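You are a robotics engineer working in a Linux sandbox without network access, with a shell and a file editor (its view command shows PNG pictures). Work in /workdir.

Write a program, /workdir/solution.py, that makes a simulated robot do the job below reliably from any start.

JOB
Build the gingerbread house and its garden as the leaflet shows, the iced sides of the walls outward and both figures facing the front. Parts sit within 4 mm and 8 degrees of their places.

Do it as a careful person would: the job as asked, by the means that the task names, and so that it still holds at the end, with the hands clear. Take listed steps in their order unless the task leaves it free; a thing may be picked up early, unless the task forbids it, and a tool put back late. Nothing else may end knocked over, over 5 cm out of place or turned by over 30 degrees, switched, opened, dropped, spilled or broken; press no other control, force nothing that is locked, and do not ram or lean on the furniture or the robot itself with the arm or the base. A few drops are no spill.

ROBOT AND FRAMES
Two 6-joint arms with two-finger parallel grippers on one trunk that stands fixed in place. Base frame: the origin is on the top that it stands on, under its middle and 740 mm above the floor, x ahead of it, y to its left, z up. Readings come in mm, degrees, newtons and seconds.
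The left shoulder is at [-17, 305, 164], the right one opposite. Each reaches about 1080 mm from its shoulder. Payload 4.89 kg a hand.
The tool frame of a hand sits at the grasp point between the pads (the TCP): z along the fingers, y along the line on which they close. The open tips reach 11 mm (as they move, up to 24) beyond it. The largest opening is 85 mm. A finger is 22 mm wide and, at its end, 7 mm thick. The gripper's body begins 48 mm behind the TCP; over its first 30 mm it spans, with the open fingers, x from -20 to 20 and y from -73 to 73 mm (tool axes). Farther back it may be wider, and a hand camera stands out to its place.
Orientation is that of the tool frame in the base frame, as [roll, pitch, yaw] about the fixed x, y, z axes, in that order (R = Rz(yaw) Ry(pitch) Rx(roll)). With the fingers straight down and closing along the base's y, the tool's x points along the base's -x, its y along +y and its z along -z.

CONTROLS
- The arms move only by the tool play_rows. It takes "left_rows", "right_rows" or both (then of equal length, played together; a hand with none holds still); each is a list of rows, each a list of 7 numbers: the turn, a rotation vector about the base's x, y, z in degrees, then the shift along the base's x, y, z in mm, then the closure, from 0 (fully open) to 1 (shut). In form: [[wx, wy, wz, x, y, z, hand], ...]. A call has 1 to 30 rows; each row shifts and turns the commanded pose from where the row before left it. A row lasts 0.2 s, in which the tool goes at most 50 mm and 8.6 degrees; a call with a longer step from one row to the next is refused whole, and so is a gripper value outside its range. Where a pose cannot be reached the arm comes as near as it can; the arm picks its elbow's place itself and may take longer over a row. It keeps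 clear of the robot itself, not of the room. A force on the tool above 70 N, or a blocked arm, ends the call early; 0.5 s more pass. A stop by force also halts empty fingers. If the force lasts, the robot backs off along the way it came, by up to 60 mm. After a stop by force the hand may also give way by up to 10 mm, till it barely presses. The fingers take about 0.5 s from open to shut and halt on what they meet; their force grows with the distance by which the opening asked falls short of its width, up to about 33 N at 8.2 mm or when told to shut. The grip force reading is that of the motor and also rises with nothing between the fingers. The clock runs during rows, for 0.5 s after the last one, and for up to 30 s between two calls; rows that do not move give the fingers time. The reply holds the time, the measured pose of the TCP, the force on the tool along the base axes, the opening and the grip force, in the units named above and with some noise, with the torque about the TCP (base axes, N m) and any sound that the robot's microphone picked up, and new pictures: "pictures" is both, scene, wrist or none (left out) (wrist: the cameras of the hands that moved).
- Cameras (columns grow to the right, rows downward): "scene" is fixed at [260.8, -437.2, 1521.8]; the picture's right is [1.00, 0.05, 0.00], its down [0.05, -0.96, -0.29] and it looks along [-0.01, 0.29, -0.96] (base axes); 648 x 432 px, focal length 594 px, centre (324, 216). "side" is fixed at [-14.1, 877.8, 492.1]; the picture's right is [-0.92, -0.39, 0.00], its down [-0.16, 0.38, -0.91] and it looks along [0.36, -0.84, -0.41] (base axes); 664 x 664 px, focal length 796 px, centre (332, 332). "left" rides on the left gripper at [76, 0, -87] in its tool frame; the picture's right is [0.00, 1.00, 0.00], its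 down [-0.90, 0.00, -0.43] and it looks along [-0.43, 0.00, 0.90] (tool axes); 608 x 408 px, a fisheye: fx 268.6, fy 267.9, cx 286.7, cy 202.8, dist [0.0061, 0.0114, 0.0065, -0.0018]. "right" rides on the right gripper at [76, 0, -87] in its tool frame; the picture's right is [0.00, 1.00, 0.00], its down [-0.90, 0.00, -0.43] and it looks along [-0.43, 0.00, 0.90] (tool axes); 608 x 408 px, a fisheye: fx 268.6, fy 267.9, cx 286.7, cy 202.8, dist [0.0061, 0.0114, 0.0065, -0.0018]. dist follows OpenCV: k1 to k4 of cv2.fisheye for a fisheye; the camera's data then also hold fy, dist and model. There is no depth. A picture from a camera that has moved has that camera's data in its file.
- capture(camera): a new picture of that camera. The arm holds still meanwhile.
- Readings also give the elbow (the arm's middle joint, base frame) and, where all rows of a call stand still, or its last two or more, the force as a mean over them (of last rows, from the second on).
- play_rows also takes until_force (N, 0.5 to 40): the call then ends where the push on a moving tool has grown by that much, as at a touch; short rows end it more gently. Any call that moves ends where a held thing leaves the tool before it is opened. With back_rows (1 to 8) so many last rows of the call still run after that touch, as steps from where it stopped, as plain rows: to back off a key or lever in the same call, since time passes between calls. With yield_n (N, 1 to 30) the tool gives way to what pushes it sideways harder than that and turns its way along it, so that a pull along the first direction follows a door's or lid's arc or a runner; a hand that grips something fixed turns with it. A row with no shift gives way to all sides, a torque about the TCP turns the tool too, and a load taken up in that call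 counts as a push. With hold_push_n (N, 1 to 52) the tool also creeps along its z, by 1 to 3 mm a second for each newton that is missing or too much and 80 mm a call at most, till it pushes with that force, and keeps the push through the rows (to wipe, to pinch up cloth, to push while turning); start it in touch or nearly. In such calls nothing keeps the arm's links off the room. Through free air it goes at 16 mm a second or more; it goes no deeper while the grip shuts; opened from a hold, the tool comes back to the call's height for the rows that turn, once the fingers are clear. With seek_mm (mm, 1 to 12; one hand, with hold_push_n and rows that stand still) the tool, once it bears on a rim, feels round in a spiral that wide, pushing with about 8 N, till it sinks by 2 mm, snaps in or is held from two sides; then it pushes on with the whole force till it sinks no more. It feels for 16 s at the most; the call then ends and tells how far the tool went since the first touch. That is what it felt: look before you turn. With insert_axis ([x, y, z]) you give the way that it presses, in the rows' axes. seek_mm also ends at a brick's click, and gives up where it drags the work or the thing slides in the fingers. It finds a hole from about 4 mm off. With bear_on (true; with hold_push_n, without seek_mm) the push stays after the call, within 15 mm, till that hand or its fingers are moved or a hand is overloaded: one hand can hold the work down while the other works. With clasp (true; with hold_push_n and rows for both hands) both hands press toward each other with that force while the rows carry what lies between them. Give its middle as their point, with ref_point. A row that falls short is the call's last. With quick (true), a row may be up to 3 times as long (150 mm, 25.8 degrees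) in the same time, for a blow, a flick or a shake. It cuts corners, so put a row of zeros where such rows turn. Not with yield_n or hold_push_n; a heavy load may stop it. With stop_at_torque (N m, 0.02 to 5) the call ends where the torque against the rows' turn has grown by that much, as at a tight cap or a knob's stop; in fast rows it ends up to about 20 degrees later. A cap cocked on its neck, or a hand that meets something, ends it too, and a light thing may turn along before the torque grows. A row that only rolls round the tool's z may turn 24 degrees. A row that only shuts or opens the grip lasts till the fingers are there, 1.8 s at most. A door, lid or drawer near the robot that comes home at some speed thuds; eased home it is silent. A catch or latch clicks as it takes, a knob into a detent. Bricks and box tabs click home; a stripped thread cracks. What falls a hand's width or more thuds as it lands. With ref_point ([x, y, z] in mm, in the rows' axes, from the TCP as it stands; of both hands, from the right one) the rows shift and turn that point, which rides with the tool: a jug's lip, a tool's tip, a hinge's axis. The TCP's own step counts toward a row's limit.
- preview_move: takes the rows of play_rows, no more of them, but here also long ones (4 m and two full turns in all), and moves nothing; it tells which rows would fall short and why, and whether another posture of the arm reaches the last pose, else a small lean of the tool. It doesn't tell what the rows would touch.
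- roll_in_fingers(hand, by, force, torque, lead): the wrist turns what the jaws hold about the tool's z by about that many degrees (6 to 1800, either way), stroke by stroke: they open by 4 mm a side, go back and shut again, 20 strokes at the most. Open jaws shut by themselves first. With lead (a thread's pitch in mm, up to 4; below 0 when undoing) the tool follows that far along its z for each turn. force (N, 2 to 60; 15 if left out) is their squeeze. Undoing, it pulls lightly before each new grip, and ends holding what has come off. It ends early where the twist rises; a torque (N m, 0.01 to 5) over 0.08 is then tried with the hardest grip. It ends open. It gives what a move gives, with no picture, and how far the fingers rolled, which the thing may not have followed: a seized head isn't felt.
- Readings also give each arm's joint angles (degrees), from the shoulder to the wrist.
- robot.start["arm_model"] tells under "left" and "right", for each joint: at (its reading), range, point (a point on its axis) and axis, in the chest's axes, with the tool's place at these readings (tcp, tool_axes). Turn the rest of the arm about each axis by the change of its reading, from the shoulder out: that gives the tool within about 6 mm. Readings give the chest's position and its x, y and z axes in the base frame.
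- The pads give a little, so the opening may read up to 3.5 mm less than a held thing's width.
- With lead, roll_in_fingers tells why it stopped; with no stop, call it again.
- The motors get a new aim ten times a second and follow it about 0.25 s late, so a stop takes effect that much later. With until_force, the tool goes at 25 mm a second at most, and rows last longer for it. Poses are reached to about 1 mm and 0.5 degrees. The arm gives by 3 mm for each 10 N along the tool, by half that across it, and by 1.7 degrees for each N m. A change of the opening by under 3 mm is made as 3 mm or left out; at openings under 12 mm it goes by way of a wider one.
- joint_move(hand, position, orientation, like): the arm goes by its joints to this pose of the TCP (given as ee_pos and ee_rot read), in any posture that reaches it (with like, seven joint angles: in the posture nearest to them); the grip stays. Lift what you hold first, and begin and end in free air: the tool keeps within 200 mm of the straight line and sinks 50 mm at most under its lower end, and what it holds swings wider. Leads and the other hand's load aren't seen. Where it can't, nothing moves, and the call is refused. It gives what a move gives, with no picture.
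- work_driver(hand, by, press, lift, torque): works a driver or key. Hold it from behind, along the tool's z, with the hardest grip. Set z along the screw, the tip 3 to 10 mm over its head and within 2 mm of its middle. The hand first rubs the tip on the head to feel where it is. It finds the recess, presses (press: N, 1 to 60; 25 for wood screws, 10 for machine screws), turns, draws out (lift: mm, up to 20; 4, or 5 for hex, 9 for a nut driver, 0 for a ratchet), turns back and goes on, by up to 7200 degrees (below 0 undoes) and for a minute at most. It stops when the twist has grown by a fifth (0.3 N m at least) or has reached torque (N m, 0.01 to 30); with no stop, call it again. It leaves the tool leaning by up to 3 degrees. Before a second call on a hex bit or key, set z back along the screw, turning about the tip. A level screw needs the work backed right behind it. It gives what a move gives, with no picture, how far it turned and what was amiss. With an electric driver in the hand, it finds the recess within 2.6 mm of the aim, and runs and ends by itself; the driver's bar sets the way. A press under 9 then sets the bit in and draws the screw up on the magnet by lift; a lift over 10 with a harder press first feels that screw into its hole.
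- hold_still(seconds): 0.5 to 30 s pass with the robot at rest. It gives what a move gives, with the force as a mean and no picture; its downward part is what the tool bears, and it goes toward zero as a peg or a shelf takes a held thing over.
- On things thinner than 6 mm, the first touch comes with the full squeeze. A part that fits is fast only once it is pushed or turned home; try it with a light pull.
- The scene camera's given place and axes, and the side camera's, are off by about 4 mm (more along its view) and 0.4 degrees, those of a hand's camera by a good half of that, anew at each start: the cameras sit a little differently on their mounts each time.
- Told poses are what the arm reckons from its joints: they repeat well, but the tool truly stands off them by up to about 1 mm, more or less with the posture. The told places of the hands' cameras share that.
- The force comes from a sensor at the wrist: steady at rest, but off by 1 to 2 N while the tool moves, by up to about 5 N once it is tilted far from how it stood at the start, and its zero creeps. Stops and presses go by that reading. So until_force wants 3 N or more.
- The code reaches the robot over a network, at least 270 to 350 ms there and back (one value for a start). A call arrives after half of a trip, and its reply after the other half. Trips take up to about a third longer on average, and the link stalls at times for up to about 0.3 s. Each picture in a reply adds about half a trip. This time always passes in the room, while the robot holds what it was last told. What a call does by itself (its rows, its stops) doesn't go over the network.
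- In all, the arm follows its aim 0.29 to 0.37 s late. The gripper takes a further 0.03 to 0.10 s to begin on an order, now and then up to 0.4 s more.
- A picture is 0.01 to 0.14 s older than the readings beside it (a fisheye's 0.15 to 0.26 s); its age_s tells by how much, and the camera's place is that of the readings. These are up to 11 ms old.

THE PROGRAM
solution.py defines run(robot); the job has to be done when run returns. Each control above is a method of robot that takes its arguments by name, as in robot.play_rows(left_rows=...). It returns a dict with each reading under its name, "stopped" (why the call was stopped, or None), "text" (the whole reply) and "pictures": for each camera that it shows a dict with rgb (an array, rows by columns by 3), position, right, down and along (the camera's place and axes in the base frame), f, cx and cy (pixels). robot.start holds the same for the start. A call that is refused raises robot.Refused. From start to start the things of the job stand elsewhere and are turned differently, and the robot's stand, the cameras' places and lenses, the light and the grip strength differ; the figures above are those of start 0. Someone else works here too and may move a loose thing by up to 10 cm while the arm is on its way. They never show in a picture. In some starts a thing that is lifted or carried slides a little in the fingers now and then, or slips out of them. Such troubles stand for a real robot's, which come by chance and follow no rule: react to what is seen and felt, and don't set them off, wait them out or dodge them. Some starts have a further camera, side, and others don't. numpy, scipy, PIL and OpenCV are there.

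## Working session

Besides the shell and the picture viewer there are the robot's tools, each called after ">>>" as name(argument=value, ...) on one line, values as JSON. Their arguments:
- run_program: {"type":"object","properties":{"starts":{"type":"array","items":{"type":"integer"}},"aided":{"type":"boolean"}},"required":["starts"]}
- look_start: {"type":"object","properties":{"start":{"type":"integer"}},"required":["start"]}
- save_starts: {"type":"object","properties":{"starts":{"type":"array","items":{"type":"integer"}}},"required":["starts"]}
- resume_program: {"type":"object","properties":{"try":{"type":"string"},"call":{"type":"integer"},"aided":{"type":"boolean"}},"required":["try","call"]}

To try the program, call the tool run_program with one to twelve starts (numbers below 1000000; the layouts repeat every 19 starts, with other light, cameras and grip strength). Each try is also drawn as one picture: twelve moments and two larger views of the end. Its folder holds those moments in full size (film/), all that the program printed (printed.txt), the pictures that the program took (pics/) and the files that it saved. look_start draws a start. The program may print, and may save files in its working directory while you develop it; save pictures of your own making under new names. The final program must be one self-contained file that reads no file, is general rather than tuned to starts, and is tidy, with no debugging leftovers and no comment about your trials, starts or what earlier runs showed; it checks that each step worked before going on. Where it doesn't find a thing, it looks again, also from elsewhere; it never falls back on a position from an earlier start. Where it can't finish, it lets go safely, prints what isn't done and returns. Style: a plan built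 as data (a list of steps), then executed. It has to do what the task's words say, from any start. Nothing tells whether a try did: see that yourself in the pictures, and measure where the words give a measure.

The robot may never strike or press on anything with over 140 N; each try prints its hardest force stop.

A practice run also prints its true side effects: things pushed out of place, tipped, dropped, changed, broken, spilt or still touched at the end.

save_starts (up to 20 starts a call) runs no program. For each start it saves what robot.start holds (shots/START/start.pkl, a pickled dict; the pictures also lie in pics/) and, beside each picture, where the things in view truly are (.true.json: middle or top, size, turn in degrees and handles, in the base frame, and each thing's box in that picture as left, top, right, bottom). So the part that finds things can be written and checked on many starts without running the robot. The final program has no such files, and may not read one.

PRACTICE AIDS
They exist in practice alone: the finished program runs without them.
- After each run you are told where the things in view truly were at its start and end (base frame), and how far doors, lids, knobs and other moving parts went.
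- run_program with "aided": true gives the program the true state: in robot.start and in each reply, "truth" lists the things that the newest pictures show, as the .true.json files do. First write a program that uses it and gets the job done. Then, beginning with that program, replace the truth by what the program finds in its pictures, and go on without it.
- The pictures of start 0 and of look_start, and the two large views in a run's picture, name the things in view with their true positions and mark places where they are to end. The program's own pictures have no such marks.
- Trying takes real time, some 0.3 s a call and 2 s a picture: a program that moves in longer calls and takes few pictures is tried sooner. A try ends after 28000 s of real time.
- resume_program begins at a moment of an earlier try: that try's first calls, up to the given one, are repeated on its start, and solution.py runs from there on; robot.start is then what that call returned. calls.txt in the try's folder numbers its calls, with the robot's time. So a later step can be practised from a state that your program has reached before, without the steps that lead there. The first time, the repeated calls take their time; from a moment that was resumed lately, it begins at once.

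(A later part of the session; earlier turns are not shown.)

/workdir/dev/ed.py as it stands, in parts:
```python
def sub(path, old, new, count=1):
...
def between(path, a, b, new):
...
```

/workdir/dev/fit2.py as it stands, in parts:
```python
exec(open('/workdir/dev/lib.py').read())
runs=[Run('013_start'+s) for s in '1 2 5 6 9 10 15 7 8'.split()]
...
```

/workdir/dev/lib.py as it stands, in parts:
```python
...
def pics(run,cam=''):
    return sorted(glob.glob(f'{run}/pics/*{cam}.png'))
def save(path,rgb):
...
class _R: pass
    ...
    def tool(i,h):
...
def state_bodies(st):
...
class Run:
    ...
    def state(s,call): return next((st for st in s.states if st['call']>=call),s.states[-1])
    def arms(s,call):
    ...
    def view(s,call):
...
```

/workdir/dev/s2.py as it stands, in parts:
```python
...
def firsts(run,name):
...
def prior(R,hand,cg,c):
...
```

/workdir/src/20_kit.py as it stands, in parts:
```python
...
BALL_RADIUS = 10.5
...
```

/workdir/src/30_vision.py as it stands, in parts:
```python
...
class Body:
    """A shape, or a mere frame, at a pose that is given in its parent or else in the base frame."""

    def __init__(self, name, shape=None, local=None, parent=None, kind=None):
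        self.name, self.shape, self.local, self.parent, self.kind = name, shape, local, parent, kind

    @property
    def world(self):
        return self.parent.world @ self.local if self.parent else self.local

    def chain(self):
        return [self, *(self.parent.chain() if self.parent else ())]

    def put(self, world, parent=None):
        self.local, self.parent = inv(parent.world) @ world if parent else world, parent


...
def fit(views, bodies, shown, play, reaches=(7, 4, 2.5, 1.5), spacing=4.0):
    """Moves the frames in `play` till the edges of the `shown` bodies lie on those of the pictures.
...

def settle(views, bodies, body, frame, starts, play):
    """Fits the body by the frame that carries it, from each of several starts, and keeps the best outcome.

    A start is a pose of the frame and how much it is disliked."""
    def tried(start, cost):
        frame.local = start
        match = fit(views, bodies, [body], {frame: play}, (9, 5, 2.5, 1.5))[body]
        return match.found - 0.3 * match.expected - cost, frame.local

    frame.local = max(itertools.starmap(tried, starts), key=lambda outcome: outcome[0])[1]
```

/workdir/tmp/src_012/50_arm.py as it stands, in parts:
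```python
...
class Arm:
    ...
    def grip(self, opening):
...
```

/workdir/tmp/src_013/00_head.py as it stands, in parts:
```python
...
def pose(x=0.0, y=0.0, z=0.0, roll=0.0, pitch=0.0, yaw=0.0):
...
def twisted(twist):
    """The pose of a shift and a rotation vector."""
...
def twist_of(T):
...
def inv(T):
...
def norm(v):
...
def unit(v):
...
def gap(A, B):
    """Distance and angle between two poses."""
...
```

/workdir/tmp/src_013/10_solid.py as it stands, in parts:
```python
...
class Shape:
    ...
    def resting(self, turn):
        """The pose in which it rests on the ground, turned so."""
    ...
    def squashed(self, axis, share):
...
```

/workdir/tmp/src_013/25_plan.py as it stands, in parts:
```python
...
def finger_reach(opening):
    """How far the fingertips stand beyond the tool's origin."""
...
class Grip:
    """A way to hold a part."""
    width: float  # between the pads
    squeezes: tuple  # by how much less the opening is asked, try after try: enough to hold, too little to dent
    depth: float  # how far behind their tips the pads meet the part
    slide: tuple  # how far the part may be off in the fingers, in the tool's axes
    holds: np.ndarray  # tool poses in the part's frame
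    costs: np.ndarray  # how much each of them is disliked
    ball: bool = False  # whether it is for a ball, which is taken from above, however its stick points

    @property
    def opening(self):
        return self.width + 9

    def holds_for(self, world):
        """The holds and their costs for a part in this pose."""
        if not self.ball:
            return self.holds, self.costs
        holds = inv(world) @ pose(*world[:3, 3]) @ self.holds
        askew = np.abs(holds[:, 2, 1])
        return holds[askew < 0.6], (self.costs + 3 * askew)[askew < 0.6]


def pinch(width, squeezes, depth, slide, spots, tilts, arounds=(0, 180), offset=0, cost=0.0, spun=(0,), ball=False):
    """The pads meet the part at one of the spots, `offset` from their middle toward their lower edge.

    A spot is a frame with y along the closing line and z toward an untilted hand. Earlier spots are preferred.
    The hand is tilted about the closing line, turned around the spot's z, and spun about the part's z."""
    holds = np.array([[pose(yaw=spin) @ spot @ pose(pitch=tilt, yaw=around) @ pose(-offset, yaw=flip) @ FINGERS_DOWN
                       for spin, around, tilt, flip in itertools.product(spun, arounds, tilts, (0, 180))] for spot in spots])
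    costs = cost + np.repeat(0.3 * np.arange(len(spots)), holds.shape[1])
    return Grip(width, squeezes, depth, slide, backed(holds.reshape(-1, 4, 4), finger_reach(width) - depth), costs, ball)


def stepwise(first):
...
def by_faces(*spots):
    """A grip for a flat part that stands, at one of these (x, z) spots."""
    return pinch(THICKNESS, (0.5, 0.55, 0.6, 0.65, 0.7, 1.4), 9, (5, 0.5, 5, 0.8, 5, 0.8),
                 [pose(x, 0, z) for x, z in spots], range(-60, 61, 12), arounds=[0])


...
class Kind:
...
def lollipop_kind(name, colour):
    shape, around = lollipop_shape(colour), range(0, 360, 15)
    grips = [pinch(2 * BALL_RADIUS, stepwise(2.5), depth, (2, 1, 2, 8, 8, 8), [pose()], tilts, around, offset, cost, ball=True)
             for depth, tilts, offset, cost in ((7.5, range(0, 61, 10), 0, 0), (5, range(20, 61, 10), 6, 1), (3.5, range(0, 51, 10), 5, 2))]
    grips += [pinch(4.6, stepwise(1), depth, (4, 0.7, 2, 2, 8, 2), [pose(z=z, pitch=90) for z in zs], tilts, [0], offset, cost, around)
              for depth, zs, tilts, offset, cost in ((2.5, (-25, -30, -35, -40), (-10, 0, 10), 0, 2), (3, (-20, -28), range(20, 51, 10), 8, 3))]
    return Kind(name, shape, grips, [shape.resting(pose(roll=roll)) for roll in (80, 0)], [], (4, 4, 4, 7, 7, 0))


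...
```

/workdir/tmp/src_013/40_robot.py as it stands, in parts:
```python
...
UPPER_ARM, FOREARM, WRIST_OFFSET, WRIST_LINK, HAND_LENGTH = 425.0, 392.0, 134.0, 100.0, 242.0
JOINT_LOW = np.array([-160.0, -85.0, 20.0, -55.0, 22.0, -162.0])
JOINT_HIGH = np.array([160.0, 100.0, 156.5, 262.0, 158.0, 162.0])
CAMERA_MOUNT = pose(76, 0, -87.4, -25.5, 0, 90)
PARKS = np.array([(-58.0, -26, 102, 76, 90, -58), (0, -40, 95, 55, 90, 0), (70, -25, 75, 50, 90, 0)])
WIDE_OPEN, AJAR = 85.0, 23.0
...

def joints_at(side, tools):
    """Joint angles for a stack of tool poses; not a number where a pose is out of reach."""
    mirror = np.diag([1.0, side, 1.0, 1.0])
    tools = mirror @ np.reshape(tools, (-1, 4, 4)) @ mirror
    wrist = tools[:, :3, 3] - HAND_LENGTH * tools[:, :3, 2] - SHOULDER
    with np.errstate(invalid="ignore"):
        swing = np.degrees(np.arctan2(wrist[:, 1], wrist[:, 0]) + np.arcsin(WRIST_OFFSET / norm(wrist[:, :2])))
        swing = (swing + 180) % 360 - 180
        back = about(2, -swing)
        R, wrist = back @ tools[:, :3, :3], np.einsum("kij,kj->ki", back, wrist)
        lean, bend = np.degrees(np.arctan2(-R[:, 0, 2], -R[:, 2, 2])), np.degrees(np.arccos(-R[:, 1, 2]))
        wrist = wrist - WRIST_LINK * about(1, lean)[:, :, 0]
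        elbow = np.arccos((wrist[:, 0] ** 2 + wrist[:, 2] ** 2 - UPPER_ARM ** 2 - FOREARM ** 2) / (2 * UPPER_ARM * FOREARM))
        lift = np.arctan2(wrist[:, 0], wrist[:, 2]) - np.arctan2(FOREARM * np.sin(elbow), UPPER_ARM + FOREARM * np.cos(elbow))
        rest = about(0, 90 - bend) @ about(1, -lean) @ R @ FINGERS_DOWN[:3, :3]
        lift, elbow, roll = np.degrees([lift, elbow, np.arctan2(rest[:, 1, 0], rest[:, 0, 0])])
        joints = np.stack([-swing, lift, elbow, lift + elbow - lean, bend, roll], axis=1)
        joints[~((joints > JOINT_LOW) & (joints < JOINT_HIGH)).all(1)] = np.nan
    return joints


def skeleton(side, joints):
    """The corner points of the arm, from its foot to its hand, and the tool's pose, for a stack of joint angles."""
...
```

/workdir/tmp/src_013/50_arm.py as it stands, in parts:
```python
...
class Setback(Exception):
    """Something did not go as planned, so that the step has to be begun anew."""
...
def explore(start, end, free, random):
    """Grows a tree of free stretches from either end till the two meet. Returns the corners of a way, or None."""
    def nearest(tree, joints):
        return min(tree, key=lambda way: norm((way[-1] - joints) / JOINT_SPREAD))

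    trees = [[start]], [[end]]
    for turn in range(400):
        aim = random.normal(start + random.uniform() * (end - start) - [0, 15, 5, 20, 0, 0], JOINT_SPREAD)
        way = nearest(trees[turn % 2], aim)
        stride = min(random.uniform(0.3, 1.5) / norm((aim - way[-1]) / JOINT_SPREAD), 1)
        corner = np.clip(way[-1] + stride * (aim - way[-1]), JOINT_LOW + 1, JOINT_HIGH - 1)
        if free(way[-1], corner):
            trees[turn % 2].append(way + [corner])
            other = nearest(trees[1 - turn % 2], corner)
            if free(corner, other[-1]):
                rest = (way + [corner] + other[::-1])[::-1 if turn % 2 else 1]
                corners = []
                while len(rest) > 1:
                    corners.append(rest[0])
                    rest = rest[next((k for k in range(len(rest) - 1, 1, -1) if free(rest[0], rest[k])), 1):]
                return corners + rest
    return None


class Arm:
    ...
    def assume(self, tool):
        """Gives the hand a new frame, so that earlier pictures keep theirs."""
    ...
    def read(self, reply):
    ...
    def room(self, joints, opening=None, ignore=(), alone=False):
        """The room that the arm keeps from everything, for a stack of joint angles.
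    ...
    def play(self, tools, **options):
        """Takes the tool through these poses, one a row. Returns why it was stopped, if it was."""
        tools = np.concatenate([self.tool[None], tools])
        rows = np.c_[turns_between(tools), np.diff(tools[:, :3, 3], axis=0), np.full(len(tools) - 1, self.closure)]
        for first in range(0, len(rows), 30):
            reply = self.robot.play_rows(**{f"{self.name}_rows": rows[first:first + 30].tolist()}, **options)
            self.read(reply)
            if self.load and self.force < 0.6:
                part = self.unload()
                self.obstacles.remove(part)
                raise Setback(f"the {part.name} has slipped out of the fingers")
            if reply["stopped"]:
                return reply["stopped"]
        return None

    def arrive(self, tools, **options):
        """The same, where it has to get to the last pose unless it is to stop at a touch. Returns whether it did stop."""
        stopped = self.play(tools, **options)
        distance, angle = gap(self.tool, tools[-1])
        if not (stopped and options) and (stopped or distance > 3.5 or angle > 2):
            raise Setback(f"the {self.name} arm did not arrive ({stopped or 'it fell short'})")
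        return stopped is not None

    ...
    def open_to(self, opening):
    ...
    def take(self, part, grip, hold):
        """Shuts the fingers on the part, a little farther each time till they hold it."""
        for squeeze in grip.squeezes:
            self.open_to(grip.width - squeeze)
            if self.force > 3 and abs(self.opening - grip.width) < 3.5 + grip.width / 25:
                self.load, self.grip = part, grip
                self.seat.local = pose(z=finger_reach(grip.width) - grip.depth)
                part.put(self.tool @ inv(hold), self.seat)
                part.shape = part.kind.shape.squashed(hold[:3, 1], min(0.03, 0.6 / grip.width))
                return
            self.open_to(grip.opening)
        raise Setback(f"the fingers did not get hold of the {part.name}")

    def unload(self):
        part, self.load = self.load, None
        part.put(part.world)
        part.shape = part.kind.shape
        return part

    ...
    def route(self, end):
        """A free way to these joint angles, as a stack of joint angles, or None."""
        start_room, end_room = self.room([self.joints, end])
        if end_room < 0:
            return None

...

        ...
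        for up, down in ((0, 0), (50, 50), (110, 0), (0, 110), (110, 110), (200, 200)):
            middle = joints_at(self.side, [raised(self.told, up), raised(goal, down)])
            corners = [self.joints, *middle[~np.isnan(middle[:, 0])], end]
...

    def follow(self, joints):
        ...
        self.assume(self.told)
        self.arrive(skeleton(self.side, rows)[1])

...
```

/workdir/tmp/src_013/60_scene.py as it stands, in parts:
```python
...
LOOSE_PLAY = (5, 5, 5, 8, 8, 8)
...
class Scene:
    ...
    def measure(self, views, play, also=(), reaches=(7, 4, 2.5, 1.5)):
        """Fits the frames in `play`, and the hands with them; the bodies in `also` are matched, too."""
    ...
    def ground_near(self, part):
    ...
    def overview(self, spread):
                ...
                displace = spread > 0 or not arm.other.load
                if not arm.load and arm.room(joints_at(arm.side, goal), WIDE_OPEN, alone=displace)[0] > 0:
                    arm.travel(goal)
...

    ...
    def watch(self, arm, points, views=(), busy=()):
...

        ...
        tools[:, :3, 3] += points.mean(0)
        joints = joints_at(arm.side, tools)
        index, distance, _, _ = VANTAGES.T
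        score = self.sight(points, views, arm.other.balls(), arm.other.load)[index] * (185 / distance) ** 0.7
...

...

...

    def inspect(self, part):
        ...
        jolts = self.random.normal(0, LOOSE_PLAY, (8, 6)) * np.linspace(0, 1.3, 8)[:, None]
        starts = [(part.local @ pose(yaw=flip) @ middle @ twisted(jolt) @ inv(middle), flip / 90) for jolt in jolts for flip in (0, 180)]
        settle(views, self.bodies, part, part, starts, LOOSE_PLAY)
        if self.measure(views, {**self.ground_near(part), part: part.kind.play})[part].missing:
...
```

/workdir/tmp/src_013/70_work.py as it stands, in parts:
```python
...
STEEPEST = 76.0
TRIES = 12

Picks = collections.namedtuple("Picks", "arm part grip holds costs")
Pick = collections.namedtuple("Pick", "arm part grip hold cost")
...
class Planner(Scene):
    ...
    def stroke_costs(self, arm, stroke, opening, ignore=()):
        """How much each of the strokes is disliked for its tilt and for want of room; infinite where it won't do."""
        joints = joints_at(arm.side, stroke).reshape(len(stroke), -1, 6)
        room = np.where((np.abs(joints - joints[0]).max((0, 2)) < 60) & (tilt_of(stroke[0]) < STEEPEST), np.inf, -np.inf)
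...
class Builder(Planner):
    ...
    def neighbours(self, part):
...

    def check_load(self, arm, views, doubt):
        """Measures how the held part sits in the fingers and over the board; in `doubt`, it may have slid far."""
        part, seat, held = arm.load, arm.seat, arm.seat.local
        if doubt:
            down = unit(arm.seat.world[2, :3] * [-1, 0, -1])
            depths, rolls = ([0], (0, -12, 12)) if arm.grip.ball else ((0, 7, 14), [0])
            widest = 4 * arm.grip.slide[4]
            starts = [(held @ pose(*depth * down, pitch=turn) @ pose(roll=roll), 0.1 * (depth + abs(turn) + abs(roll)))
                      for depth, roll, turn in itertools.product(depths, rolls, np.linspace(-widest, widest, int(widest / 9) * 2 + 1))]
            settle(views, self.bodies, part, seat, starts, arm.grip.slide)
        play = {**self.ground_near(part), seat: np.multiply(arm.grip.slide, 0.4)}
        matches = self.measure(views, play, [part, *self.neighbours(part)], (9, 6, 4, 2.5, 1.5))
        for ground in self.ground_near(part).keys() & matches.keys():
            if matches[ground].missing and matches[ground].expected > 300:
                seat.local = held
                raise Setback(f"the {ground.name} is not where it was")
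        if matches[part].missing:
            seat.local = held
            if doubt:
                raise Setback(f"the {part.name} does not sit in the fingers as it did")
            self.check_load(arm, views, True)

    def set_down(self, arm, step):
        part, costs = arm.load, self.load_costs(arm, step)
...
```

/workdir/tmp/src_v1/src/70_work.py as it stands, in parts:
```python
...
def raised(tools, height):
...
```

View /workdir/tmp/a.png

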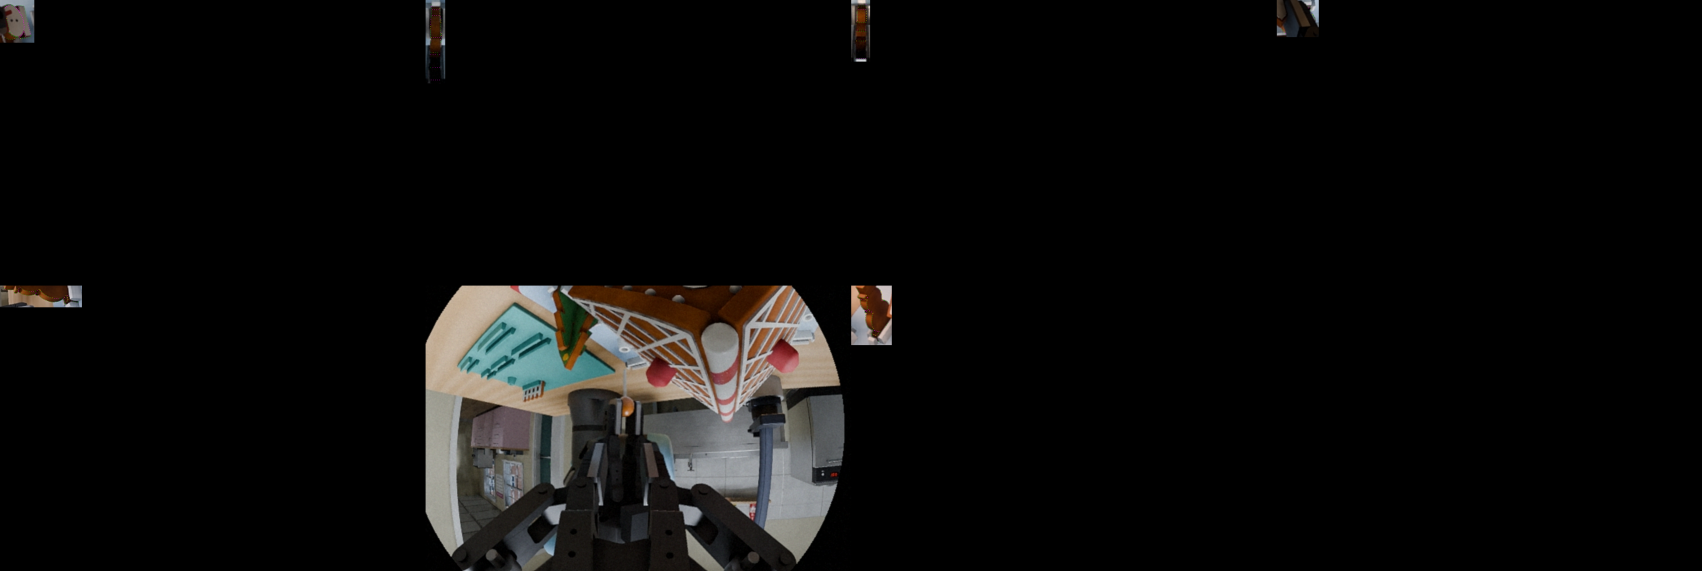

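```bash
cd /workdir; export OMP_NUM_THREADS=1; cat > dev/rl.py <<'E'
# replay of the first in-hand check: rl.py RUNPREFIX kindname starts...
__name__='x'; exec(open('/workdir/dev/s2.py').read())
def rebuild(R,c):
    rb=_R(); rb.start=R.log[0][2]; S=Builder(rb); st=R.state(c); B=state_bodies(st); S.bodies[:]=B
    S.board=next(b for b in B if b.name=='board'); tr=[b for b in B if b.name=='tray']; S.trays={-1:tr[0],1:tr[1]}; S.parts=[b for b in B if b.kind]
    for b in B:
        if b.par=='board': b.put(b.world,S.board)
    A=R.arms(c)
    for a in S.arms: a.told,a.joints,a.opening=A[a.name].told,A[a.name].joints,A[a.name].opening; a.assume(a.told); a.mount.local=st['mounts'][a.name]
    return S,B
def replay(R,hand,g,cg,c):
    i,P=prior(R,hand,cg,c); S,B=rebuild(R,c); arm=S.arms[hand=='right']; part=B[i]; grip=part.kind.grips[min(g,len(part.kind.grips)-1)]
    hold=inv(P)@R.state(c)['tools'][hand]; arm.load,arm.grip=part,grip; arm.seat.local=pose(z=finger_reach(grip.width)-grip.depth); part.put(arm.tool@inv(hold),arm.seat); part.shape=part.kind.shape.squashed(hold[:3,1],min(0.03,0.6/grip.width))
    V=[]
    for k in range(cg,c+1):
        if R.log[k][0]=='capture':
            v=R.view(k); a=S.arms[R.log[k][1]['camera']=='right']; v.mount=a.mount; v.hand=a.hand if (a is arm or k==c) else Body('hand',local=R.arms(k)[a.name].told); V.append(v)
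    s0=arm.seat.local
    try: S.check_load(arm,V,True); res=''
    except Setback as e: res='SETBACK'
    m=fit(V,S.bodies,[part],{},(1.5,1.5))[part]
    return twist_of(inv(s0)@arm.seat.local),m,res,(S,V,part)
if sys.argv[0].endswith('rl.py'):
  for s in sys.argv[3:]:
    for d in glob.glob(f'/workdir/runs/{sys.argv[1]}_start{s}'):
      run=d.split('/')[-1]; R=Run(run); out=[]
      for name in sys.argv[2].split(','):
        for hand,g,cg,c in list(firsts(run,name))[:3]:
            t,m,res,_=replay(R,hand,g,cg,c); out.append(f'{name[:3]}{g}@{c}:({t[0]:.1f},{t[2]:.1f},{t[4]:.1f}°) {m.share:.2f}{res}')
      print(s,*out,flush=True)
E
(python3 dev/rl.py 013 snowman,fence,gingerb 1 2 5 6 7 > tmp/o1 &  python3 dev/rl.py 013 snowman,fence,gingerb 8 9 10 13 15 > tmp/o2; wait); cat tmp/o1 tmp/o2
```

```text
1 sno0@607:(-2.5,-0.2,4.8°) 0.63 fen0@788:(-0.1,-2.2,-0.6°) 0.59 fen2@815:(1.3,-2.2,-1.2°) 0.73 gin0@376:(3.4,-0.3,-5.1°) 0.58 gin0@431:(-0.7,-0.5,0.7°) 0.65 gin0@479:(-1.1,0.6,0.0°) 0.75
2 sno0@396:(0.3,-0.7,0.8°) 0.65 fen0@584:(-0.1,-1.9,0.0°) 0.81 fen0@628:(0.3,-2.5,0.2°) 0.81 fen0@653:(0.2,-0.1,-2.0°) 0.87 gin0@372:(0.5,-0.1,-0.1°) 0.78
5 sno0@394:(0.4,-1.1,0.1°) 0.65 fen0@529:(-0.3,-1.0,-0.3°) 0.77 fen0@559:(-0.7,-1.0,0.1°) 0.83 gin0@370:(-0.4,0.2,-0.1°) 0.72
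6 sno0@399:(1.9,-0.4,-1.7°) 0.64 fen0@499:(-0.5,-1.4,0.2°) 0.80 fen2@524:(0.4,-2.2,-2.1°) 0.61 fen0@622:(-0.5,-1.3,0.1°) 0.80 gin0@371:(-0.6,0.0,-0.4°) 0.76
7 sno0@392:(1.5,-0.4,-1.7°) 0.67 gin0@365:(0.2,-0.3,-0.1°) 0.61
8 sno0@396:(1.5,-0.5,-1.6°) 0.63 gin0@372:(0.5,0.0,-1.0°) 0.67
9 sno0@511:(1.8,-1.0,-1.7°) 0.62 fen0@658:(-0.4,-2.5,-0.6°) 0.57 fen2@698:(0.8,-1.1,-0.5°) 0.62 fen2@726:(-0.3,-0.3,1.1°) 0.83 gin0@387:(4.9,-0.9,-8.1°) 0.43 gin0@438:(-0.1,0.2,0.4°) 0.62 gin0@487:(-1.3,0.9,1.3°) 0.67
10 sno0@397:(0.3,-1.4,-0.1°) 0.64 fen0@570:(-0.1,-1.1,-0.3°) 0.80 fen0@596:(-0.3,-0.9,-0.0°) 0.85 gin0@369:(0.3,-0.4,-0.1°) 0.70Traceback (most recent call last):
  File "/workdir/dev/rl.py", line 26, in <module>
    run=d.split('/')[-1]; R=Run(run); out=[]
                            ~~~^^^^^
  File "<string>", line 118, in __init__
  File "<string>", line 52, in recorded
AssertionError: ('left', '/workdir/runs/013_start13/pics/1000_right.png')
```

```bash
cd /workdir; export OMP_NUM_THREADS=1; sed -n '/^def recorded/,/^def withrgb/p' dev/lib.py; python3 - <<'E'
exec(open('/workdir/dev/ed.py').read())
sub('dev/lib.py',"return sorted(glob.glob(f'{run}/pics/*{cam}.png'))","return sorted(glob.glob(f'{run}/pics/*{cam}.png'),key=lambda f:(int(os.path.basename(f).split('_')[0]),f))")
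between('src/30_vision.py','def settle(',None,'''def settle(views, bodies, body, frame, starts):
    """Fits the body by the frame that carries it, from each of several starts, and keeps the best outcome.

    A start is a pose of the frame, its play, and how much it is disliked."""
    def tried(start, play, cost):
        frame.local = start
        match = fit(views, bodies, [body], {frame: play}, (9, 5, 2.5, 1.5))[body]
        return match.found - 0.3 * match.expected - cost, frame.local

    frame.local = max(itertools.starmap(tried, starts), key=lambda outcome: outcome[0])[1]


''')
sub('src/60_scene.py','''        starts = [(part.local @ pose(yaw=flip) @ middle @ twisted(jolt) @ inv(middle), flip / 90) for jolt in jolts for flip in (0, 180)]
        settle(views, self.bodies, part, part, starts, LOOSE_PLAY)''','''        settle(views, self.bodies, part, part, [(part.local @ pose(yaw=flip) @ middle @ twisted(jolt) @ inv(middle), LOOSE_PLAY, flip / 90)
                                                for jolt in jolts for flip in (0, 180)])''')
between('src/70_work.py','    def check_load(','    def set_down(','''    def check_load(self, arm, views, doubt):
        """Measures how the held part sits in the fingers and over the board; in `doubt`, it may have slid far."""
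        part, seat, held = arm.load, arm.seat, arm.seat.local
        grounds = self.ground_near(part)
        matches = self.measure(views, grounds, self.neighbours(part), (9, 6, 4, 2.5, 1.5))
        for ground in grounds:
            if matches[ground].missing and matches[ground].expected > 300:
                raise Setback(f"the {ground.name} is not where it was")
        firm = np.multiply(arm.grip.slide, arm.grip.creep)
        if not doubt and fit(views, self.bodies, [part], {seat: firm}, (6, 4, 2.5, 1.5))[part].good:
            return
        down = unit(arm.hand.local[2, :3] @ held[:3, :3] * [-1, 0, -1])
        depths, rolls = ([0], (0, -12, 12)) if arm.grip.ball else ((0, 7, 14), [0])
        widest = 4 * arm.grip.slide[4]
        slides = [(held @ pose(*depth * down, pitch=turn) @ pose(roll=roll), arm.grip.slide, SURPRISE + 0.1 * (depth + abs(turn) + abs(roll)))
                  for depth, roll, turn in itertools.product(depths, rolls, np.linspace(-widest, widest, int(widest / 9) * 2 + 1))]
        settle(views, self.bodies, part, seat, [(held, firm, 0), *slides])
        if fit(views, self.bodies, [part], {seat: firm}, (2.5, 1.5))[part].missing:
            seat.local = held
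            raise Setback(f"the {part.name} does not sit in the fingers as it did")

''')
sub('src/70_work.py','TRIES = 12\n','TRIES = 12\nSURPRISE = 8.0  # so many more edge points have to fit before a part is taken to have slid in the fingers\n')
sub('src/25_plan.py','''    @property
    def opening(self):
        return self.width + 9
''','''    @property
    def opening(self):
        return self.width + 9

    @property
    def creep(self):
        return 0.4 if self.ball else 0.1
''')
E
cat > dev/rl2.py <<'E'
__name__='x'; import sys; A0=sys.argv[0]; sys.argv[0]='x'; exec(open('/workdir/dev/rl.py').read())
_settle=settle; SC=[]
def settle(views,bodies,body,frame,starts):
    out=[]
    for st,play,cost in starts:
        frame.local=st; m=fit(views,bodies,[body],{frame:play},(9,5,2.5,1.5))[body]; out.append((m.found-0.3*m.expected-cost,frame.local,m))
    b=max(out[1:],key=lambda o:o[0]); SC[:]=[b[0]+SURPRISE-out[0][0],out[0][2].expected,twist_of(inv(starts[0][0])@b[1])]
    frame.local=max(out,key=lambda o:o[0])[1]
for s in sys.argv[3:]:
    run=f'{sys.argv[1]}_start{s}'; R=Run(run); out=[]
    for name in sys.argv[2].split(','):
        for hand,g,cg,c in list(firsts(run,name))[:2]:
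            t,m,res,_=replay(R,hand,g,cg,c); w=SC[2]; out.append(f'{name[:3]}{g}:{SC[0]:+.0f}/{SC[1]:.0f}({w[0]:.0f},{w[2]:.0f},{w[4]:.0f}°){m.share:.2f}{res}')
    print(s,*out,flush=True)
E
K=snowman,fence,gingerb,gable,wall,forked,pointed,roof,candy; (python3 dev/rl2.py 013 $K 1 2 5 6 7 > tmp/o1 &  python3 dev/rl2.py 013 $K 8 9 10 13 15 > tmp/o2; wait); cat tmp/o1 tmp/o2
```

```text
def recorded(run):
    """the log of a run, with the pictures put back"""
    log=pickle.load(open(run+'/rec.pkl','rb'))
    for name,kw,r in log[1:]:
        pass
    files=[f for f in pics(run)][len(log[0][2]['pictures']):]; k=0
    for name,kw,r in log[1:]:
        for c,p in r.get('pictures',{}).items():
            assert c in files[k],(c,files[k]); p['file']=files[k]; k+=1
    return log
def withrgb(p): return {**p,'rgb':cv2.imread(p['file'])[...,::-1].copy()}
1 sno0:+10/136(-2,0,7°)0.61 fen0:+17/351(0,-2,-0°)0.59 fen2:+137/544(1,-2,-1°)0.72 gin0:+54/181(0,-0,-0°)0.61 gin0:+23/157(-1,-1,1°)0.64 gab0:+22/470(0,1,-0°)0.85 gab0:+16/196(1,0,0°)0.78 wal0:+36/180(-0,1,0°)0.84 wal0:+17/316(0,0,1°)0.84 for0:+15/220(-0,-0,1°)0.71 for0:+8/214(0,0,2°)0.72 poi0:+8/248(1,0,-1°)0.65 poi0:+14/273(-1,-0,1°)0.73 roo0:+39/1858(0,1,-0°)0.91 roo2:+834/1838(0,3,18°)0.82 can0:+9/56(0,-1,-0°)0.64
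2 sno0:+6/89(0,-1,1°)0.56 fen0:+20/408(-0,-2,0°)0.81 fen0:+33/419(0,-3,0°)0.81 gin0:+1/128(0,-0,-0°)0.77 gab0:+7/241(1,1,-0°)0.90 gab0:+32/245(1,-1,-0°)0.90 wal0:+6/172(0,-0,0°)0.81 wal0:+32/116(0,-1,0°)0.84 for0:+35/222(-0,0,1°)0.75 for0:+16/206(1,-1,-0°)0.69 poi0:+2/194(0,-0,0°)0.77 poi0:+11/286(1,-0,-0°)0.72 roo0:+2/1622(0,0,0°)0.93 roo1:+4/1904(-1,0,0°)0.84 can0:+7/77(0,-0,-1°)0.55
5 sno0:+7/94(0,-1,0°)0.62 fen0:+51/316(-0,-1,-0°)0.77 fen0:+42/315(-1,-1,0°)0.82 gin0:+4/139(-0,0,-0°)0.70 gab0:+21/474(0,1,-0°)0.90 gab0:+40/257(1,-1,-0°)0.90 wal0:+17/180(0,-1,-0°)0.82 wal0:+21/120(-0,-0,1°)0.80 for0:+11/221(1,-1,0°)0.74 for0:+14/226(-0,-1,1°)0.75 poi0:+9/282(1,0,0°)0.72 poi0:+19/280(1,-1,0°)0.70 roo0:+1/1796(0,-0,-0°)0.91 roo0:+0/1956(-0,0,-0°)0.90 can0:+19/95(1,-1,-0°)0.67
6 sno0:+11/136(2,-0,-2°)0.65 fen0:+2/397(-1,-1,0°)0.80 fen2:+61/774(0,-2,-2°)0.61 gin0:+15/88(-1,0,0°)0.76 gab0:+10/242(1,1,-1°)0.87 gab0:+42/251(1,-0,-0°)0.91 wal0:+36/169(-0,1,-0°)0.88 wal0:+16/148(0,-0,0°)0.82 for0:+14/243(0,1,1°)0.76 for0:+26/206(1,-0,2°)0.73 poi0:+27/273(1,1,-0°)0.76 poi0:+5/278(-0,0,1°)0.65 roo0:+558/1565(-0,3,-4°)0.90 roo0:-0/1735(0,0,-0°)0.88 can0:+6/86(1,-1,-0°)0.48
7 sno0:+2/147(1,-0,-2°)0.66 gin0:+22/150(0,-0,-0°)0.62 gab0:+44/240(-0,1,-0°)0.87 gab0:+55/268(1,-1,-0°)0.90 wal0:+36/177(-0,-1,1°)0.77 wal0:+27/152(0,0,-0°)0.81 for0:+32/246(-0,0,1°)0.78 for0:+9/250(-0,-0,0°)0.77 poi0:+24/279(1,-0,-0°)0.72 poi0:+3/278(0,0,0°)0.75 roo0:+12/1816(0,1,0°)0.90 roo0:+3/1814(0,0,-0°)0.74 can0:+21/74(2,-0,-2°)0.58
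8 sno0:+4/119(2,-1,-2°)0.60 gin0:+6/121(1,0,-1°)0.60 gab0:+53/213(-0,-0,0°)0.86 gab0:+59/456(-0,0,0°)0.77 wal0:+46/120(0,-0,-0°)0.81 wal0:+24/125(-1,1,1°)0.78 for0:+10/177(1,-1,1°)0.62 for0:+55/200(0,-1,-0°)0.71 poi0:+6/200(1,1,-0°)0.58 poi0:+14/327(1,-0,1°)0.60 roo0:+4/2032(-0,0,-0°)0.82 roo2:+792/1708(0,3,19°)0.71 can0:+12/91(0,-0,0°)0.76
9 sno0:+11/124(2,-1,-1°)0.64 fen0:+58/340(-0,-2,-1°)0.55 fen2:+42/987(1,-1,-0°)0.64 gin0:+37/132(1,-1,-1°)0.58 gin0:+2/135(-0,0,0°)0.62 gab0:+23/420(-0,0,0°)0.80 gab0:+47/251(0,0,-0°)0.82 wal0:+28/178(1,1,-0°)0.78 wal0:+83/367(-0,-0,0°)0.83 for0:+64/239(0,-1,0°)0.76 for0:+25/229(-0,-0,2°)0.67 poi0:+23/223(0,0,-1°)0.73 poi0:+5/268(1,0,1°)0.71 roo0:+161/1855(-0,4,-1°)0.90 roo1:+50/2066(0,-0,0°)0.72 can0:+22/66(0,-0,-2°)0.75
10 sno0:+6/102(0,-1,-0°)0.59 fen0:+58/333(-0,-1,-0°)0.78 fen0:+7/412(-0,-1,0°)0.83 gin0:+17/126(2,-0,-2°)0.60 gab0:+28/474(1,-1,0°)0.85 gab0:+49/211(1,-1,0°)0.85 wal0:+13/179(-1,0,-0°)0.85 wal0:+7/155(-0,0,0°)0.79 for0:+38/213(-0,0,1°)0.71 for0:+16/212(1,-2,-0°)0.69 poi0:+10/279(1,0,-1°)0.65 poi0:+4/321(1,-0,1°)0.58 roo0:+11/1722(-0,0,-1°)0.86 roo0:+4/1738(-0,0,0°)0.85 can0:+30/91(2,1,-2°)0.62
13 sno0:+8/144(2,0,-2°)0.61 sno0:+2/96(-1,0,1°)0.60 gin0:+7/116(-1,1,0°)0.70 gab0:+24/226(-0,-0,0°)0.92 gab0:+13/226(0,0,0°)0.88 wal0:+47/171(0,-0,-0°)0.83 wal0:+17/138(0,-0,1°)0.81 for0:+0/225(-0,0,1°)0.58 for2:+24/251(-1,2,-0°)0.64 poi0:+26/278(0,-1,0°)0.64 poi0:+9/316(-1,-0,2°)0.65 roo0:-2/1878(0,-0,0°)0.88 roo0:+4/1802(-0,-1,-0°)0.91 can1:+8/79(0,-0,-0°)0.70
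15 sno0:+28/153(1,-0,-2°)0.60 fen0:+28/299(-0,-1,0°)0.75 fen2:+19/569(1,-1,-0°)0.75 gin0:+2/141(0,0,0°)0.72 gab0:+27/471(-0,-1,0°)0.90 gab0:+57/204(1,-1,0°)0.90 wal0:+4/173(-0,-0,0°)0.83 wal0:+18/142(0,0,1°)0.88 for0:+67/220(-0,0,1°)0.75 for0:+30/211(1,-1,-0°)0.72 poi0:+16/198(1,1,-0°)0.84 poi0:-1/284(0,-0,-0°)0.73 roo0:+1/1800(0,0,0°)0.88 roo0:+1/1855(1,0,-0°)0.90 can0:+30/90(2,-1,-2°)0.61
```

```bash
cd /workdir; export OMP_NUM_THREADS=1; python3 - <<'E'
exec(open('/workdir/dev/ed.py').read())
between('src/30_vision.py','def settle(',None,'''def settle(views, bodies, body, frame, starts, play):
    """Fits the body by the frame that carries it, from each of several starts, and keeps the best outcome.

    A start is a pose of the frame and how much it is disliked. Returns the match."""
    def tried(start, cost):
        frame.local = start
        match = fit(views, bodies, [body], {frame: play}, (9, 5, 2.5, 1.5))[body]
        return match.score - cost, frame.local, match

    _, frame.local, match = max(itertools.starmap(tried, starts), key=lambda outcome: outcome[0])
    return match


''')
sub('src/30_vision.py','''    @property
    def good(self):''','''    @property
    def score(self):
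        return self.found - 0.3 * self.expected

    @property
    def good(self):''')
sub('src/60_scene.py','''        settle(views, self.bodies, part, part, [(part.local @ pose(yaw=flip) @ middle @ twisted(jolt) @ inv(middle), LOOSE_PLAY, flip / 90)
                                                for jolt in jolts for flip in (0, 180)])''','''        starts = [(part.local @ pose(yaw=flip) @ middle @ twisted(jolt) @ inv(middle), flip / 90) for jolt in jolts for flip in (0, 180)]
        settle(views, self.bodies, part, part, starts, LOOSE_PLAY)''')
between('src/70_work.py','        firm = np.multiply(arm.grip.slide, arm.grip.creep)','    def set_down(','''        match = settle(views, self.bodies, part, seat, [(held, 0)], np.multiply(arm.grip.slide, CREEP))
        if doubt or not match.good:
            crept = seat.local
            slid = settle(views, self.bodies, part, seat, arm.slides(held), arm.grip.slide)
            surprise = min(2 * sum(gap(crept, seat.local)), 0.12 * match.expected, 20)
            match, seat.local = (slid, seat.local) if slid.score > match.score + surprise else (match, crept)
        if match.missing:
            seat.local = held
            raise Setback(f"the {part.name} does not sit in the fingers as it did")

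''')
sub('src/70_work.py','SURPRISE = 8.0  # so many more edge points have to fit before a part is taken to have slid in the fingers\n','CREEP = (0.25, 0.6, 0.25, 0.6, 0.2, 0.6)  # the share of a grip\'s slide that needs no strong evidence\n')
sub('src/25_plan.py','''
    @property
    def creep(self):
        return 0.4 if self.ball else 0.1
''','')
sub('src/50_arm.py','''    def unload(self):''','''    def slides(self, seat):
        """Poses that the load's seat may have slid to from this one, and how unlikely each is."""
        down = unit(self.tool[2, :3] @ seat[:3, :3] * [-1, 0, -1])
        depths, rolls = ([0], (0, -12, 12)) if self.grip.ball else ((0, 7, 14), [0])
        widest = 4 * self.grip.slide[4]
        turns = np.linspace(-widest, widest, int(widest / 9) * 2 + 1)
        return [(seat @ pose(*depth * down, pitch=turn) @ pose(roll=roll), 0.1 * (depth + abs(turn) + abs(roll)))
                for depth, roll, turn in itertools.product(depths, rolls, turns)]

    def unload(self):''')
# synthetic slides
sub('dev/rl.py','def replay(R,hand,g,cg,c):','def replay(R,hand,g,cg,c,slide=np.eye(4)):')
sub('dev/rl.py','    s0=arm.seat.local\n','    s0=arm.seat.local; arm.seat.local=s0@inv(slide)\n')
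E
cat > dev/rl2.py <<'E'
__name__='x'; import sys; A0=sys.argv[0]; sys.argv[0]='x'; exec(open('/workdir/dev/rl.py').read())
rg=np.random.default_rng(1)
for s in sys.argv[3:]:
    run=f'{sys.argv[1]}_start{s}'; R=Run(run); out=[]
    for name in sys.argv[2].split(','):
        for hand,g,cg,c in list(firsts(run,name))[:1]:
            t,m,res,_=replay(R,hand,g,cg,c); o=f'{name[:3]}{g}:({t[0]:.0f},{t[2]:.0f},{t[4]:.0f}°){res}'
            for sl in (pose(0,0,4),pose(pitch=rg.choice([-6,6])),pose(rg.normal(0,2),0,rg.uniform(3,10),pitch=rg.uniform(-16,16))):
                t2,m,res,_=replay(R,hand,g,cg,c,sl); d=t2-t
                if norm(d[:3])>1.5 or norm(d[3:])>2 or res: o+=f' !{twist_of(sl)[[0,2,4]].round()}->({t2[0]:.0f},{t2[2]:.0f},{t2[4]:.0f}°){res}'
            out.append(o)
    print(s,*out,flush=True)
E
K=snowman,fence,gingerb,wall,forked,pointed,candy; (python3 dev/rl2.py 013 $K 1 2 5 6 7 > tmp/o1 &  python3 dev/rl2.py 013 $K 8 9 10 13 15 > tmp/o2; wait); cat tmp/o1 tmp/o2
```

```text
1 sno0:(0,-1,0°) ![0. 4. 0.]->(2,-1,-2°) ![ 0.  0. -6.]->(-1,0,6°) ![ 2.  4. 14.]->(2,-1,-2°) fen0:(-0,-2,-0°) gin0:(0,-0,-0°) ![ 0.  0. -6.]->(1,-1,-4°) ![1. 3. 8.]->(2,-1,-5°) wal0:(-0,1,0°) for0:(-0,-0,1°) poi0:(1,0,-1°) can0:(0,-0,-0°)
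2 sno0:(0,-1,0°) fen0:(-0,-2,0°) gin0:(0,-0,-0°) wal0:(0,-0,0°) for0:(-0,0,1°) poi0:(0,-0,0°) can0:(0,-0,-1°)
5 sno0:(0,-1,0°) fen0:(-0,-1,-0°) gin0:(-0,0,-0°) wal0:(0,-1,-0°) for0:(1,-1,0°) poi0:(1,0,0°) can0:(1,-1,-0°)
6 sno0:(0,-0,0°) ![ 0.  0. -6.]->(-2,-0,6°) fen0:(-1,-1,0°) gin0:(-1,0,0°) wal0:(-0,1,-0°) for0:(0,1,1°) poi0:(1,1,-0°) can0:(0,-0,0°)
7 sno0:(0,-0,0°) ![0. 4. 0.]->(2,-0,-3°) ![ 0.  0. -6.]->(-2,-0,6°) gin0:(0,-0,-0°) wal0:(-0,-1,1°) for0:(-0,0,1°) poi0:(1,-0,-0°) can0:(2,-0,-2°)
8 sno0:(0,-1,0°) ![ 0.  0. -6.]->(-2,-0,6°) gin0:(0,-0,-0°) wal0:(0,-0,-0°) for0:(0,-1,-0°) poi0:(1,1,-0°) can0:(0,-0,0°)
9 sno0:(1,-0,0°) ![ 0.  0. -6.]->(-2,-1,4°) fen0:(-0,-2,-1°) gin0:(1,-1,-1°) wal0:(1,1,-0°) for0:(0,-1,0°) poi0:(0,0,-1°) can0:(0,-0,-2°)
10 sno0:(0,-1,0°) fen0:(-0,-1,-0°) gin0:(2,-0,-2°) wal0:(-1,0,-0°) for0:(-0,0,1°) poi0:(1,0,-0°) can0:(2,1,-2°) ![  2.  10. -11.]->(-4,0,-2°)
13 sno0:(0,-0,0°) ![0. 4. 0.]->(2,0,-2°) ![ 0.  0. -6.]->(-2,-0,6°) gin0:(-1,1,0°) wal0:(0,-0,-0°) for0:(0,0,1°) poi0:(0,-1,0°) can1:(0,-0,-0°)
15 sno0:(1,-0,-2°) fen0:(-0,-1,0°) gin0:(0,0,0°) wal0:(-0,-0,0°) for0:(-0,0,1°) poi0:(1,1,-0°) can0:(2,-1,-2°)
```

```bash
cd /workdir; export OMP_NUM_THREADS=1; grep -n "CREEP" src/*.py; python3 - <<'E'
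exec(open('/workdir/dev/ed.py').read())
# joint reserve for planning
between('src/40_robot.py','JOINT_LOW =','CAMERA_MOUNT','''JOINT_LOW = np.array([-166.0, -91.0, 14.0, -61.0, 16.0, -168.0])
JOINT_HIGH = np.array([166.0, 106.0, 158.4, 268.0, 164.0, 168.0])
JOINT_RESERVE = np.array([6.0, 6.0, 2.0, 6.0, 6.0, 6.0])  # kept in planning, for corrections on the way
''')
sub('src/40_robot.py','def joints_at(side, tools):','def joints_at(side, tools, reserve=0.0):')
sub('src/40_robot.py','(joints > JOINT_LOW) & (joints < JOINT_HIGH)','(joints > JOINT_LOW + reserve) & (joints < JOINT_HIGH - reserve)')
sub('src/50_arm.py','JOINT_LOW + 1, JOINT_HIGH - 1)','JOINT_LOW + JOINT_RESERVE, JOINT_HIGH - JOINT_RESERVE)')
sub('src/50_arm.py','[raised(self.told, up), raised(goal, down)])','[raised(self.told, up), raised(goal, down)], JOINT_RESERVE / 2)')
sub('src/60_scene.py','arm.room(joints_at(arm.side, goal), WIDE_OPEN','arm.room(joints_at(arm.side, goal, JOINT_RESERVE), WIDE_OPEN')
sub('src/60_scene.py','        joints = joints_at(arm.side, tools)\n','        joints = joints_at(arm.side, tools, JOINT_RESERVE)\n')
sub('src/70_work.py','joints_at(arm.side, stroke).reshape','joints_at(arm.side, stroke, JOINT_RESERVE).reshape')
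# grip
sub('src/25_plan.py','(0.5, 0.55, 0.6, 0.65, 0.7, 1.4)','(0.5, 0.55, 0.6, 0.65, 0.7, 0.8, 1.4, 2)')
between('src/50_arm.py','        for squeeze in grip.squeezes:','                self.load, self.grip','''        for attempt, squeeze in enumerate(grip.squeezes):
            self.open_to(grip.width - squeeze)
            if self.force > max(3 - 0.35 * attempt, 1.9) and abs(self.opening - grip.width) < 3.5 + grip.width / 25:
''')
sub('src/50_arm.py','''            if self.load and self.force < 0.6:
                part''','''            if self.load and self.force < 0.6:
                self.read(self.robot.hold_still(seconds=0.5))
            if self.load and self.force < 0.6:
                part''')
sub('src/50_arm.py','''    def arrive(self, tools, **options):''','''    def arrive(self, tools, leeway=3.5, **options):''')
sub('src/50_arm.py','(stopped or distance > 3.5 or angle > 2)','(stopped or max(distance, 1.7 * angle) > leeway)')
sub('src/50_arm.py','self.arrive(skeleton(self.side, rows)[1])','self.arrive(skeleton(self.side, rows)[1], leeway=10)')
# lollipop grips
sub('src/25_plan.py','''    width: float  # between the pads
''','''    width: float  # between the pads
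    opening: float  # on the way there and back
''')
sub('src/25_plan.py','''    @property
    def opening(self):
        return self.width + 9

''','')
sub('src/25_plan.py','cost=0.0, spun=(0,), ball=False):','cost=0.0, spun=(0,), ball=False, margin=9):')
sub('src/25_plan.py','return Grip(width, squeezes,','return Grip(width, width + margin, squeezes,')
between('src/25_plan.py','    grips = [pinch(2 * BALL_RADIUS','    return Kind(name, shape, grips, [shape.resting(pose(roll=roll))','''    width, slide = 2 * BALL_RADIUS, (2, 1, 2, 8, 8, 8)
    grips = [pinch(width, stepwise(2.5), 7.5, slide, [pose()], range(0, 61, 10), around, ball=True),
             pinch(width, stepwise(2.5), 5, slide, [pose()], range(20, 61, 10), around, offset=6, cost=1, ball=True),
             pinch(width, stepwise(2.5), 3.8, slide, [pose(roll=roll) for roll in (0, 9, -9)], range(-24, 61, 12), [0],
                   offset=6.5, cost=2, spun=around, ball=True, margin=6.5)]
''')
E
time python3 dev/why.py 1 13 7 13 13 13 5 14 7 14 8 14 10 14 | cut -c1-150
```

```text
src/70_work.py:10:CREEP = (0.25, 0.6, 0.25, 0.6, 0.2, 0.6)  # the share of a grip's slide that needs no strong evidence
src/70_work.py:198:        match = settle(views, self.bodies, part, seat, [(held, 0)], np.multiply(arm.grip.slide, CREEP))
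1 orange lollipop [162.63 522.51  18.5   82.87   0.44  26.97] place [208.87 254.77  59.5    0.     0.   -89.47]
   left 0 n 140 ik 20 best room -1.5 approach 0 lift 0 both 0 goal tilts  place 0.0
   left 1 n 100 ik 20 best room 4.1 approach 2 lift 3 both 2 goal tilts [127. 134.] place 0
   left 2 n 480 ik 76 best room 3.2 approach 9 lift 10 both 8 goal tilts [125. 136.] place 0
   right 0 n 140 ik 50 best room -4.4 approach 0 lift 0 both 0 goal tilts  place 0.0
   right 1 n 100 ik 46 best room 0.8 approach 2 lift 0 both 0 goal tilts  place 0.0
   right 2 n 480 ik 174 best room -1.0 approach 0 lift 0 both 0 goal tilts  place 0.0
7 orange lollipop [204.85 465.67  18.5   81.66  -0.93   5.32] place [268.2  201.73  59.5    0.     0.   -88.94]
   left 0 n 140 ik 21 best room -4.3 approach 0 lift 0 both 0 goal tilts  place 0.0
   left 1 n 100 ik 21 best room -1.9 approach 0 lift 1 both 0 goal tilts  place 0.0
   left 2 n 480 ik 82 best room 2.0 approach 0 lift 1 both 0 goal tilts  place 0.0
   right 0 n 140 ik 51 best room -2.6 approach 0 lift 0 both 0 goal tilts  place 0.0
   right 1 n 100 ik 42 best room -0.7 approach 0 lift 0 both 0 goal tilts  place 0.0
   right 2 n 480 ik 199 best room 1.1 approach 2 lift 2 both 0 goal tilts  place 0.0
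13 orange lollipop [270.59 472.74  18.5   87.63  -1.4  -51.99] place [261.84 206.6   59.5    0.     0.   -89.8 ]
   left 0 n 112 ik 30 best room -0.2 approach 0 lift 0 both 0 goal tilts  place 0.0
   left 1 n 80 ik 24 best room 1.7 approach 0 lift 1 both 0 goal tilts  place 0.0
   left 2 n 416 ik 127 best room 2.2 approach 2 lift 4 both 2 goal tilts [141. 142.] place 0
   right 0 n 112 ik 42 best room -1.0 approach 0 lift 0 both 0 goal tilts  place 0.0
   right 1 n 80 ik 35 best room -4.0 approach 0 lift 0 both 0 goal tilts  place 0.0
   right 2 n 416 ik 157 best room -0.4 approach 0 lift 4 both 0 goal tilts  place 0.0
5 purple lollipop [ 269.84 -273.3    18.5    83.52   -0.09 -156.63] place [268.74  -9.7   59.5   -0.    -0.   -89.92]
   left 0 n 140 ik 90 best room -2.3 approach 0 lift 0 both 0 goal tilts  place 0.0
   left 1 n 100 ik 55 best room -2.0 approach 0 lift 0 both 0 goal tilts  place 0.0
   left 2 n 480 ik 333 best room -1.2 approach 0 lift 1 both 0 goal tilts  place 0.0
   right 0 n 140 ik 100 best room -2.3 approach 0 lift 0 both 0 goal tilts  place 0.0
   right 1 n 100 ik 70 best room -0.6 approach 0 lift 1 both 0 goal tilts  place 0.0
   right 2 n 480 ik 326 best room 0.0 approach 0 lift 1 both 0 goal tilts  place 0.0
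7 purple lollipop [ 288.52 -275.98   18.5    82.14   -0.06  179.57] place [272.18 -14.23  59.5    0.     0.   -88.94]
   left 0 n 140 ik 92 best room -3.6 approach 0 lift 0 both 0 goal tilts  place 0.0
   left 1 n 100 ik 56 best room -2.1 approach 0 lift 0 both 0 goal tilts  place 0.0
   left 2 n 480 ik 336 best room -0.4 approach 0 lift 6 both 0 goal tilts  place 0.0
   right 0 n 140 ik 108 best room -3.6 approach 0 lift 0 both 0 goal tilts  place 0.0
   right 1 n 100 ik 72 best room -2.0 approach 0 lift 0 both 0 goal tilts  place 0.0
   right 2 n 480 ik 327 best room -0.4 approach 0 lift 7 both 0 goal tilts  place 0.0
8 purple lollipop [ 222.15 -213.82   18.5    80.61    0.13 -155.26] place [348.35 143.37  59.5   -0.     0.    10.27]
   left 0 n 140 ik 98 best room -2.8 approach 0 lift 0 both 0 goal tilts  place 0.0
   left 1 n 100 ik 67 best room -1.6 approach 0 lift 0 both 0 goal tilts  place 0.0
   left 2 n 512 ik 379 best room 0.3 approach 0 lift 15 both 0 goal tilts  place 0.0
   right 0 n 140 ik 112 best room -2.7 approach 0 lift 0 both 0 goal tilts  place 0.0
   right 1 n 100 ik 77 best room -1.4 approach 0 lift 0 both 0 goal tilts  place 0.0
   right 2 n 512 ik 349 best room 1.0 approach 1 lift 11 both 0 goal tilts  place 0.0
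10 purple lollipop [ 325.26 -260.47   18.5    80.62   -1.55  170.58] place [259.25 -17.74  59.5   -0.    -0.   -89.99]
   left 0 n 140 ik 112 best room -2.4 approach 0 lift 0 both 0 goal tilts  place 0.0
   left 1 n 100 ik 72 best room 1.2 approach 3 lift 3 both 0 goal tilts  place 0.0
   left 2 n 512 ik 411 best room 2.8 approach 11 lift 15 both 11 goal tilts [35. 86.] place 5
   right 0 n 140 ik 109 best room -2.4 approach 0 lift 0 both 0 goal tilts  place 0.0
   right 1 n 100 ik 69 best room 0.8 approach 1 lift 1 both 0 goal tilts  place 0.0
   right 2 n 512 ik 394 best room 1.7 approach 3 lift 3 both 3 goal tilts [35. 40.] place 3
real	0m9.840s
user	0m9.542s
sys	0m0.212s
```

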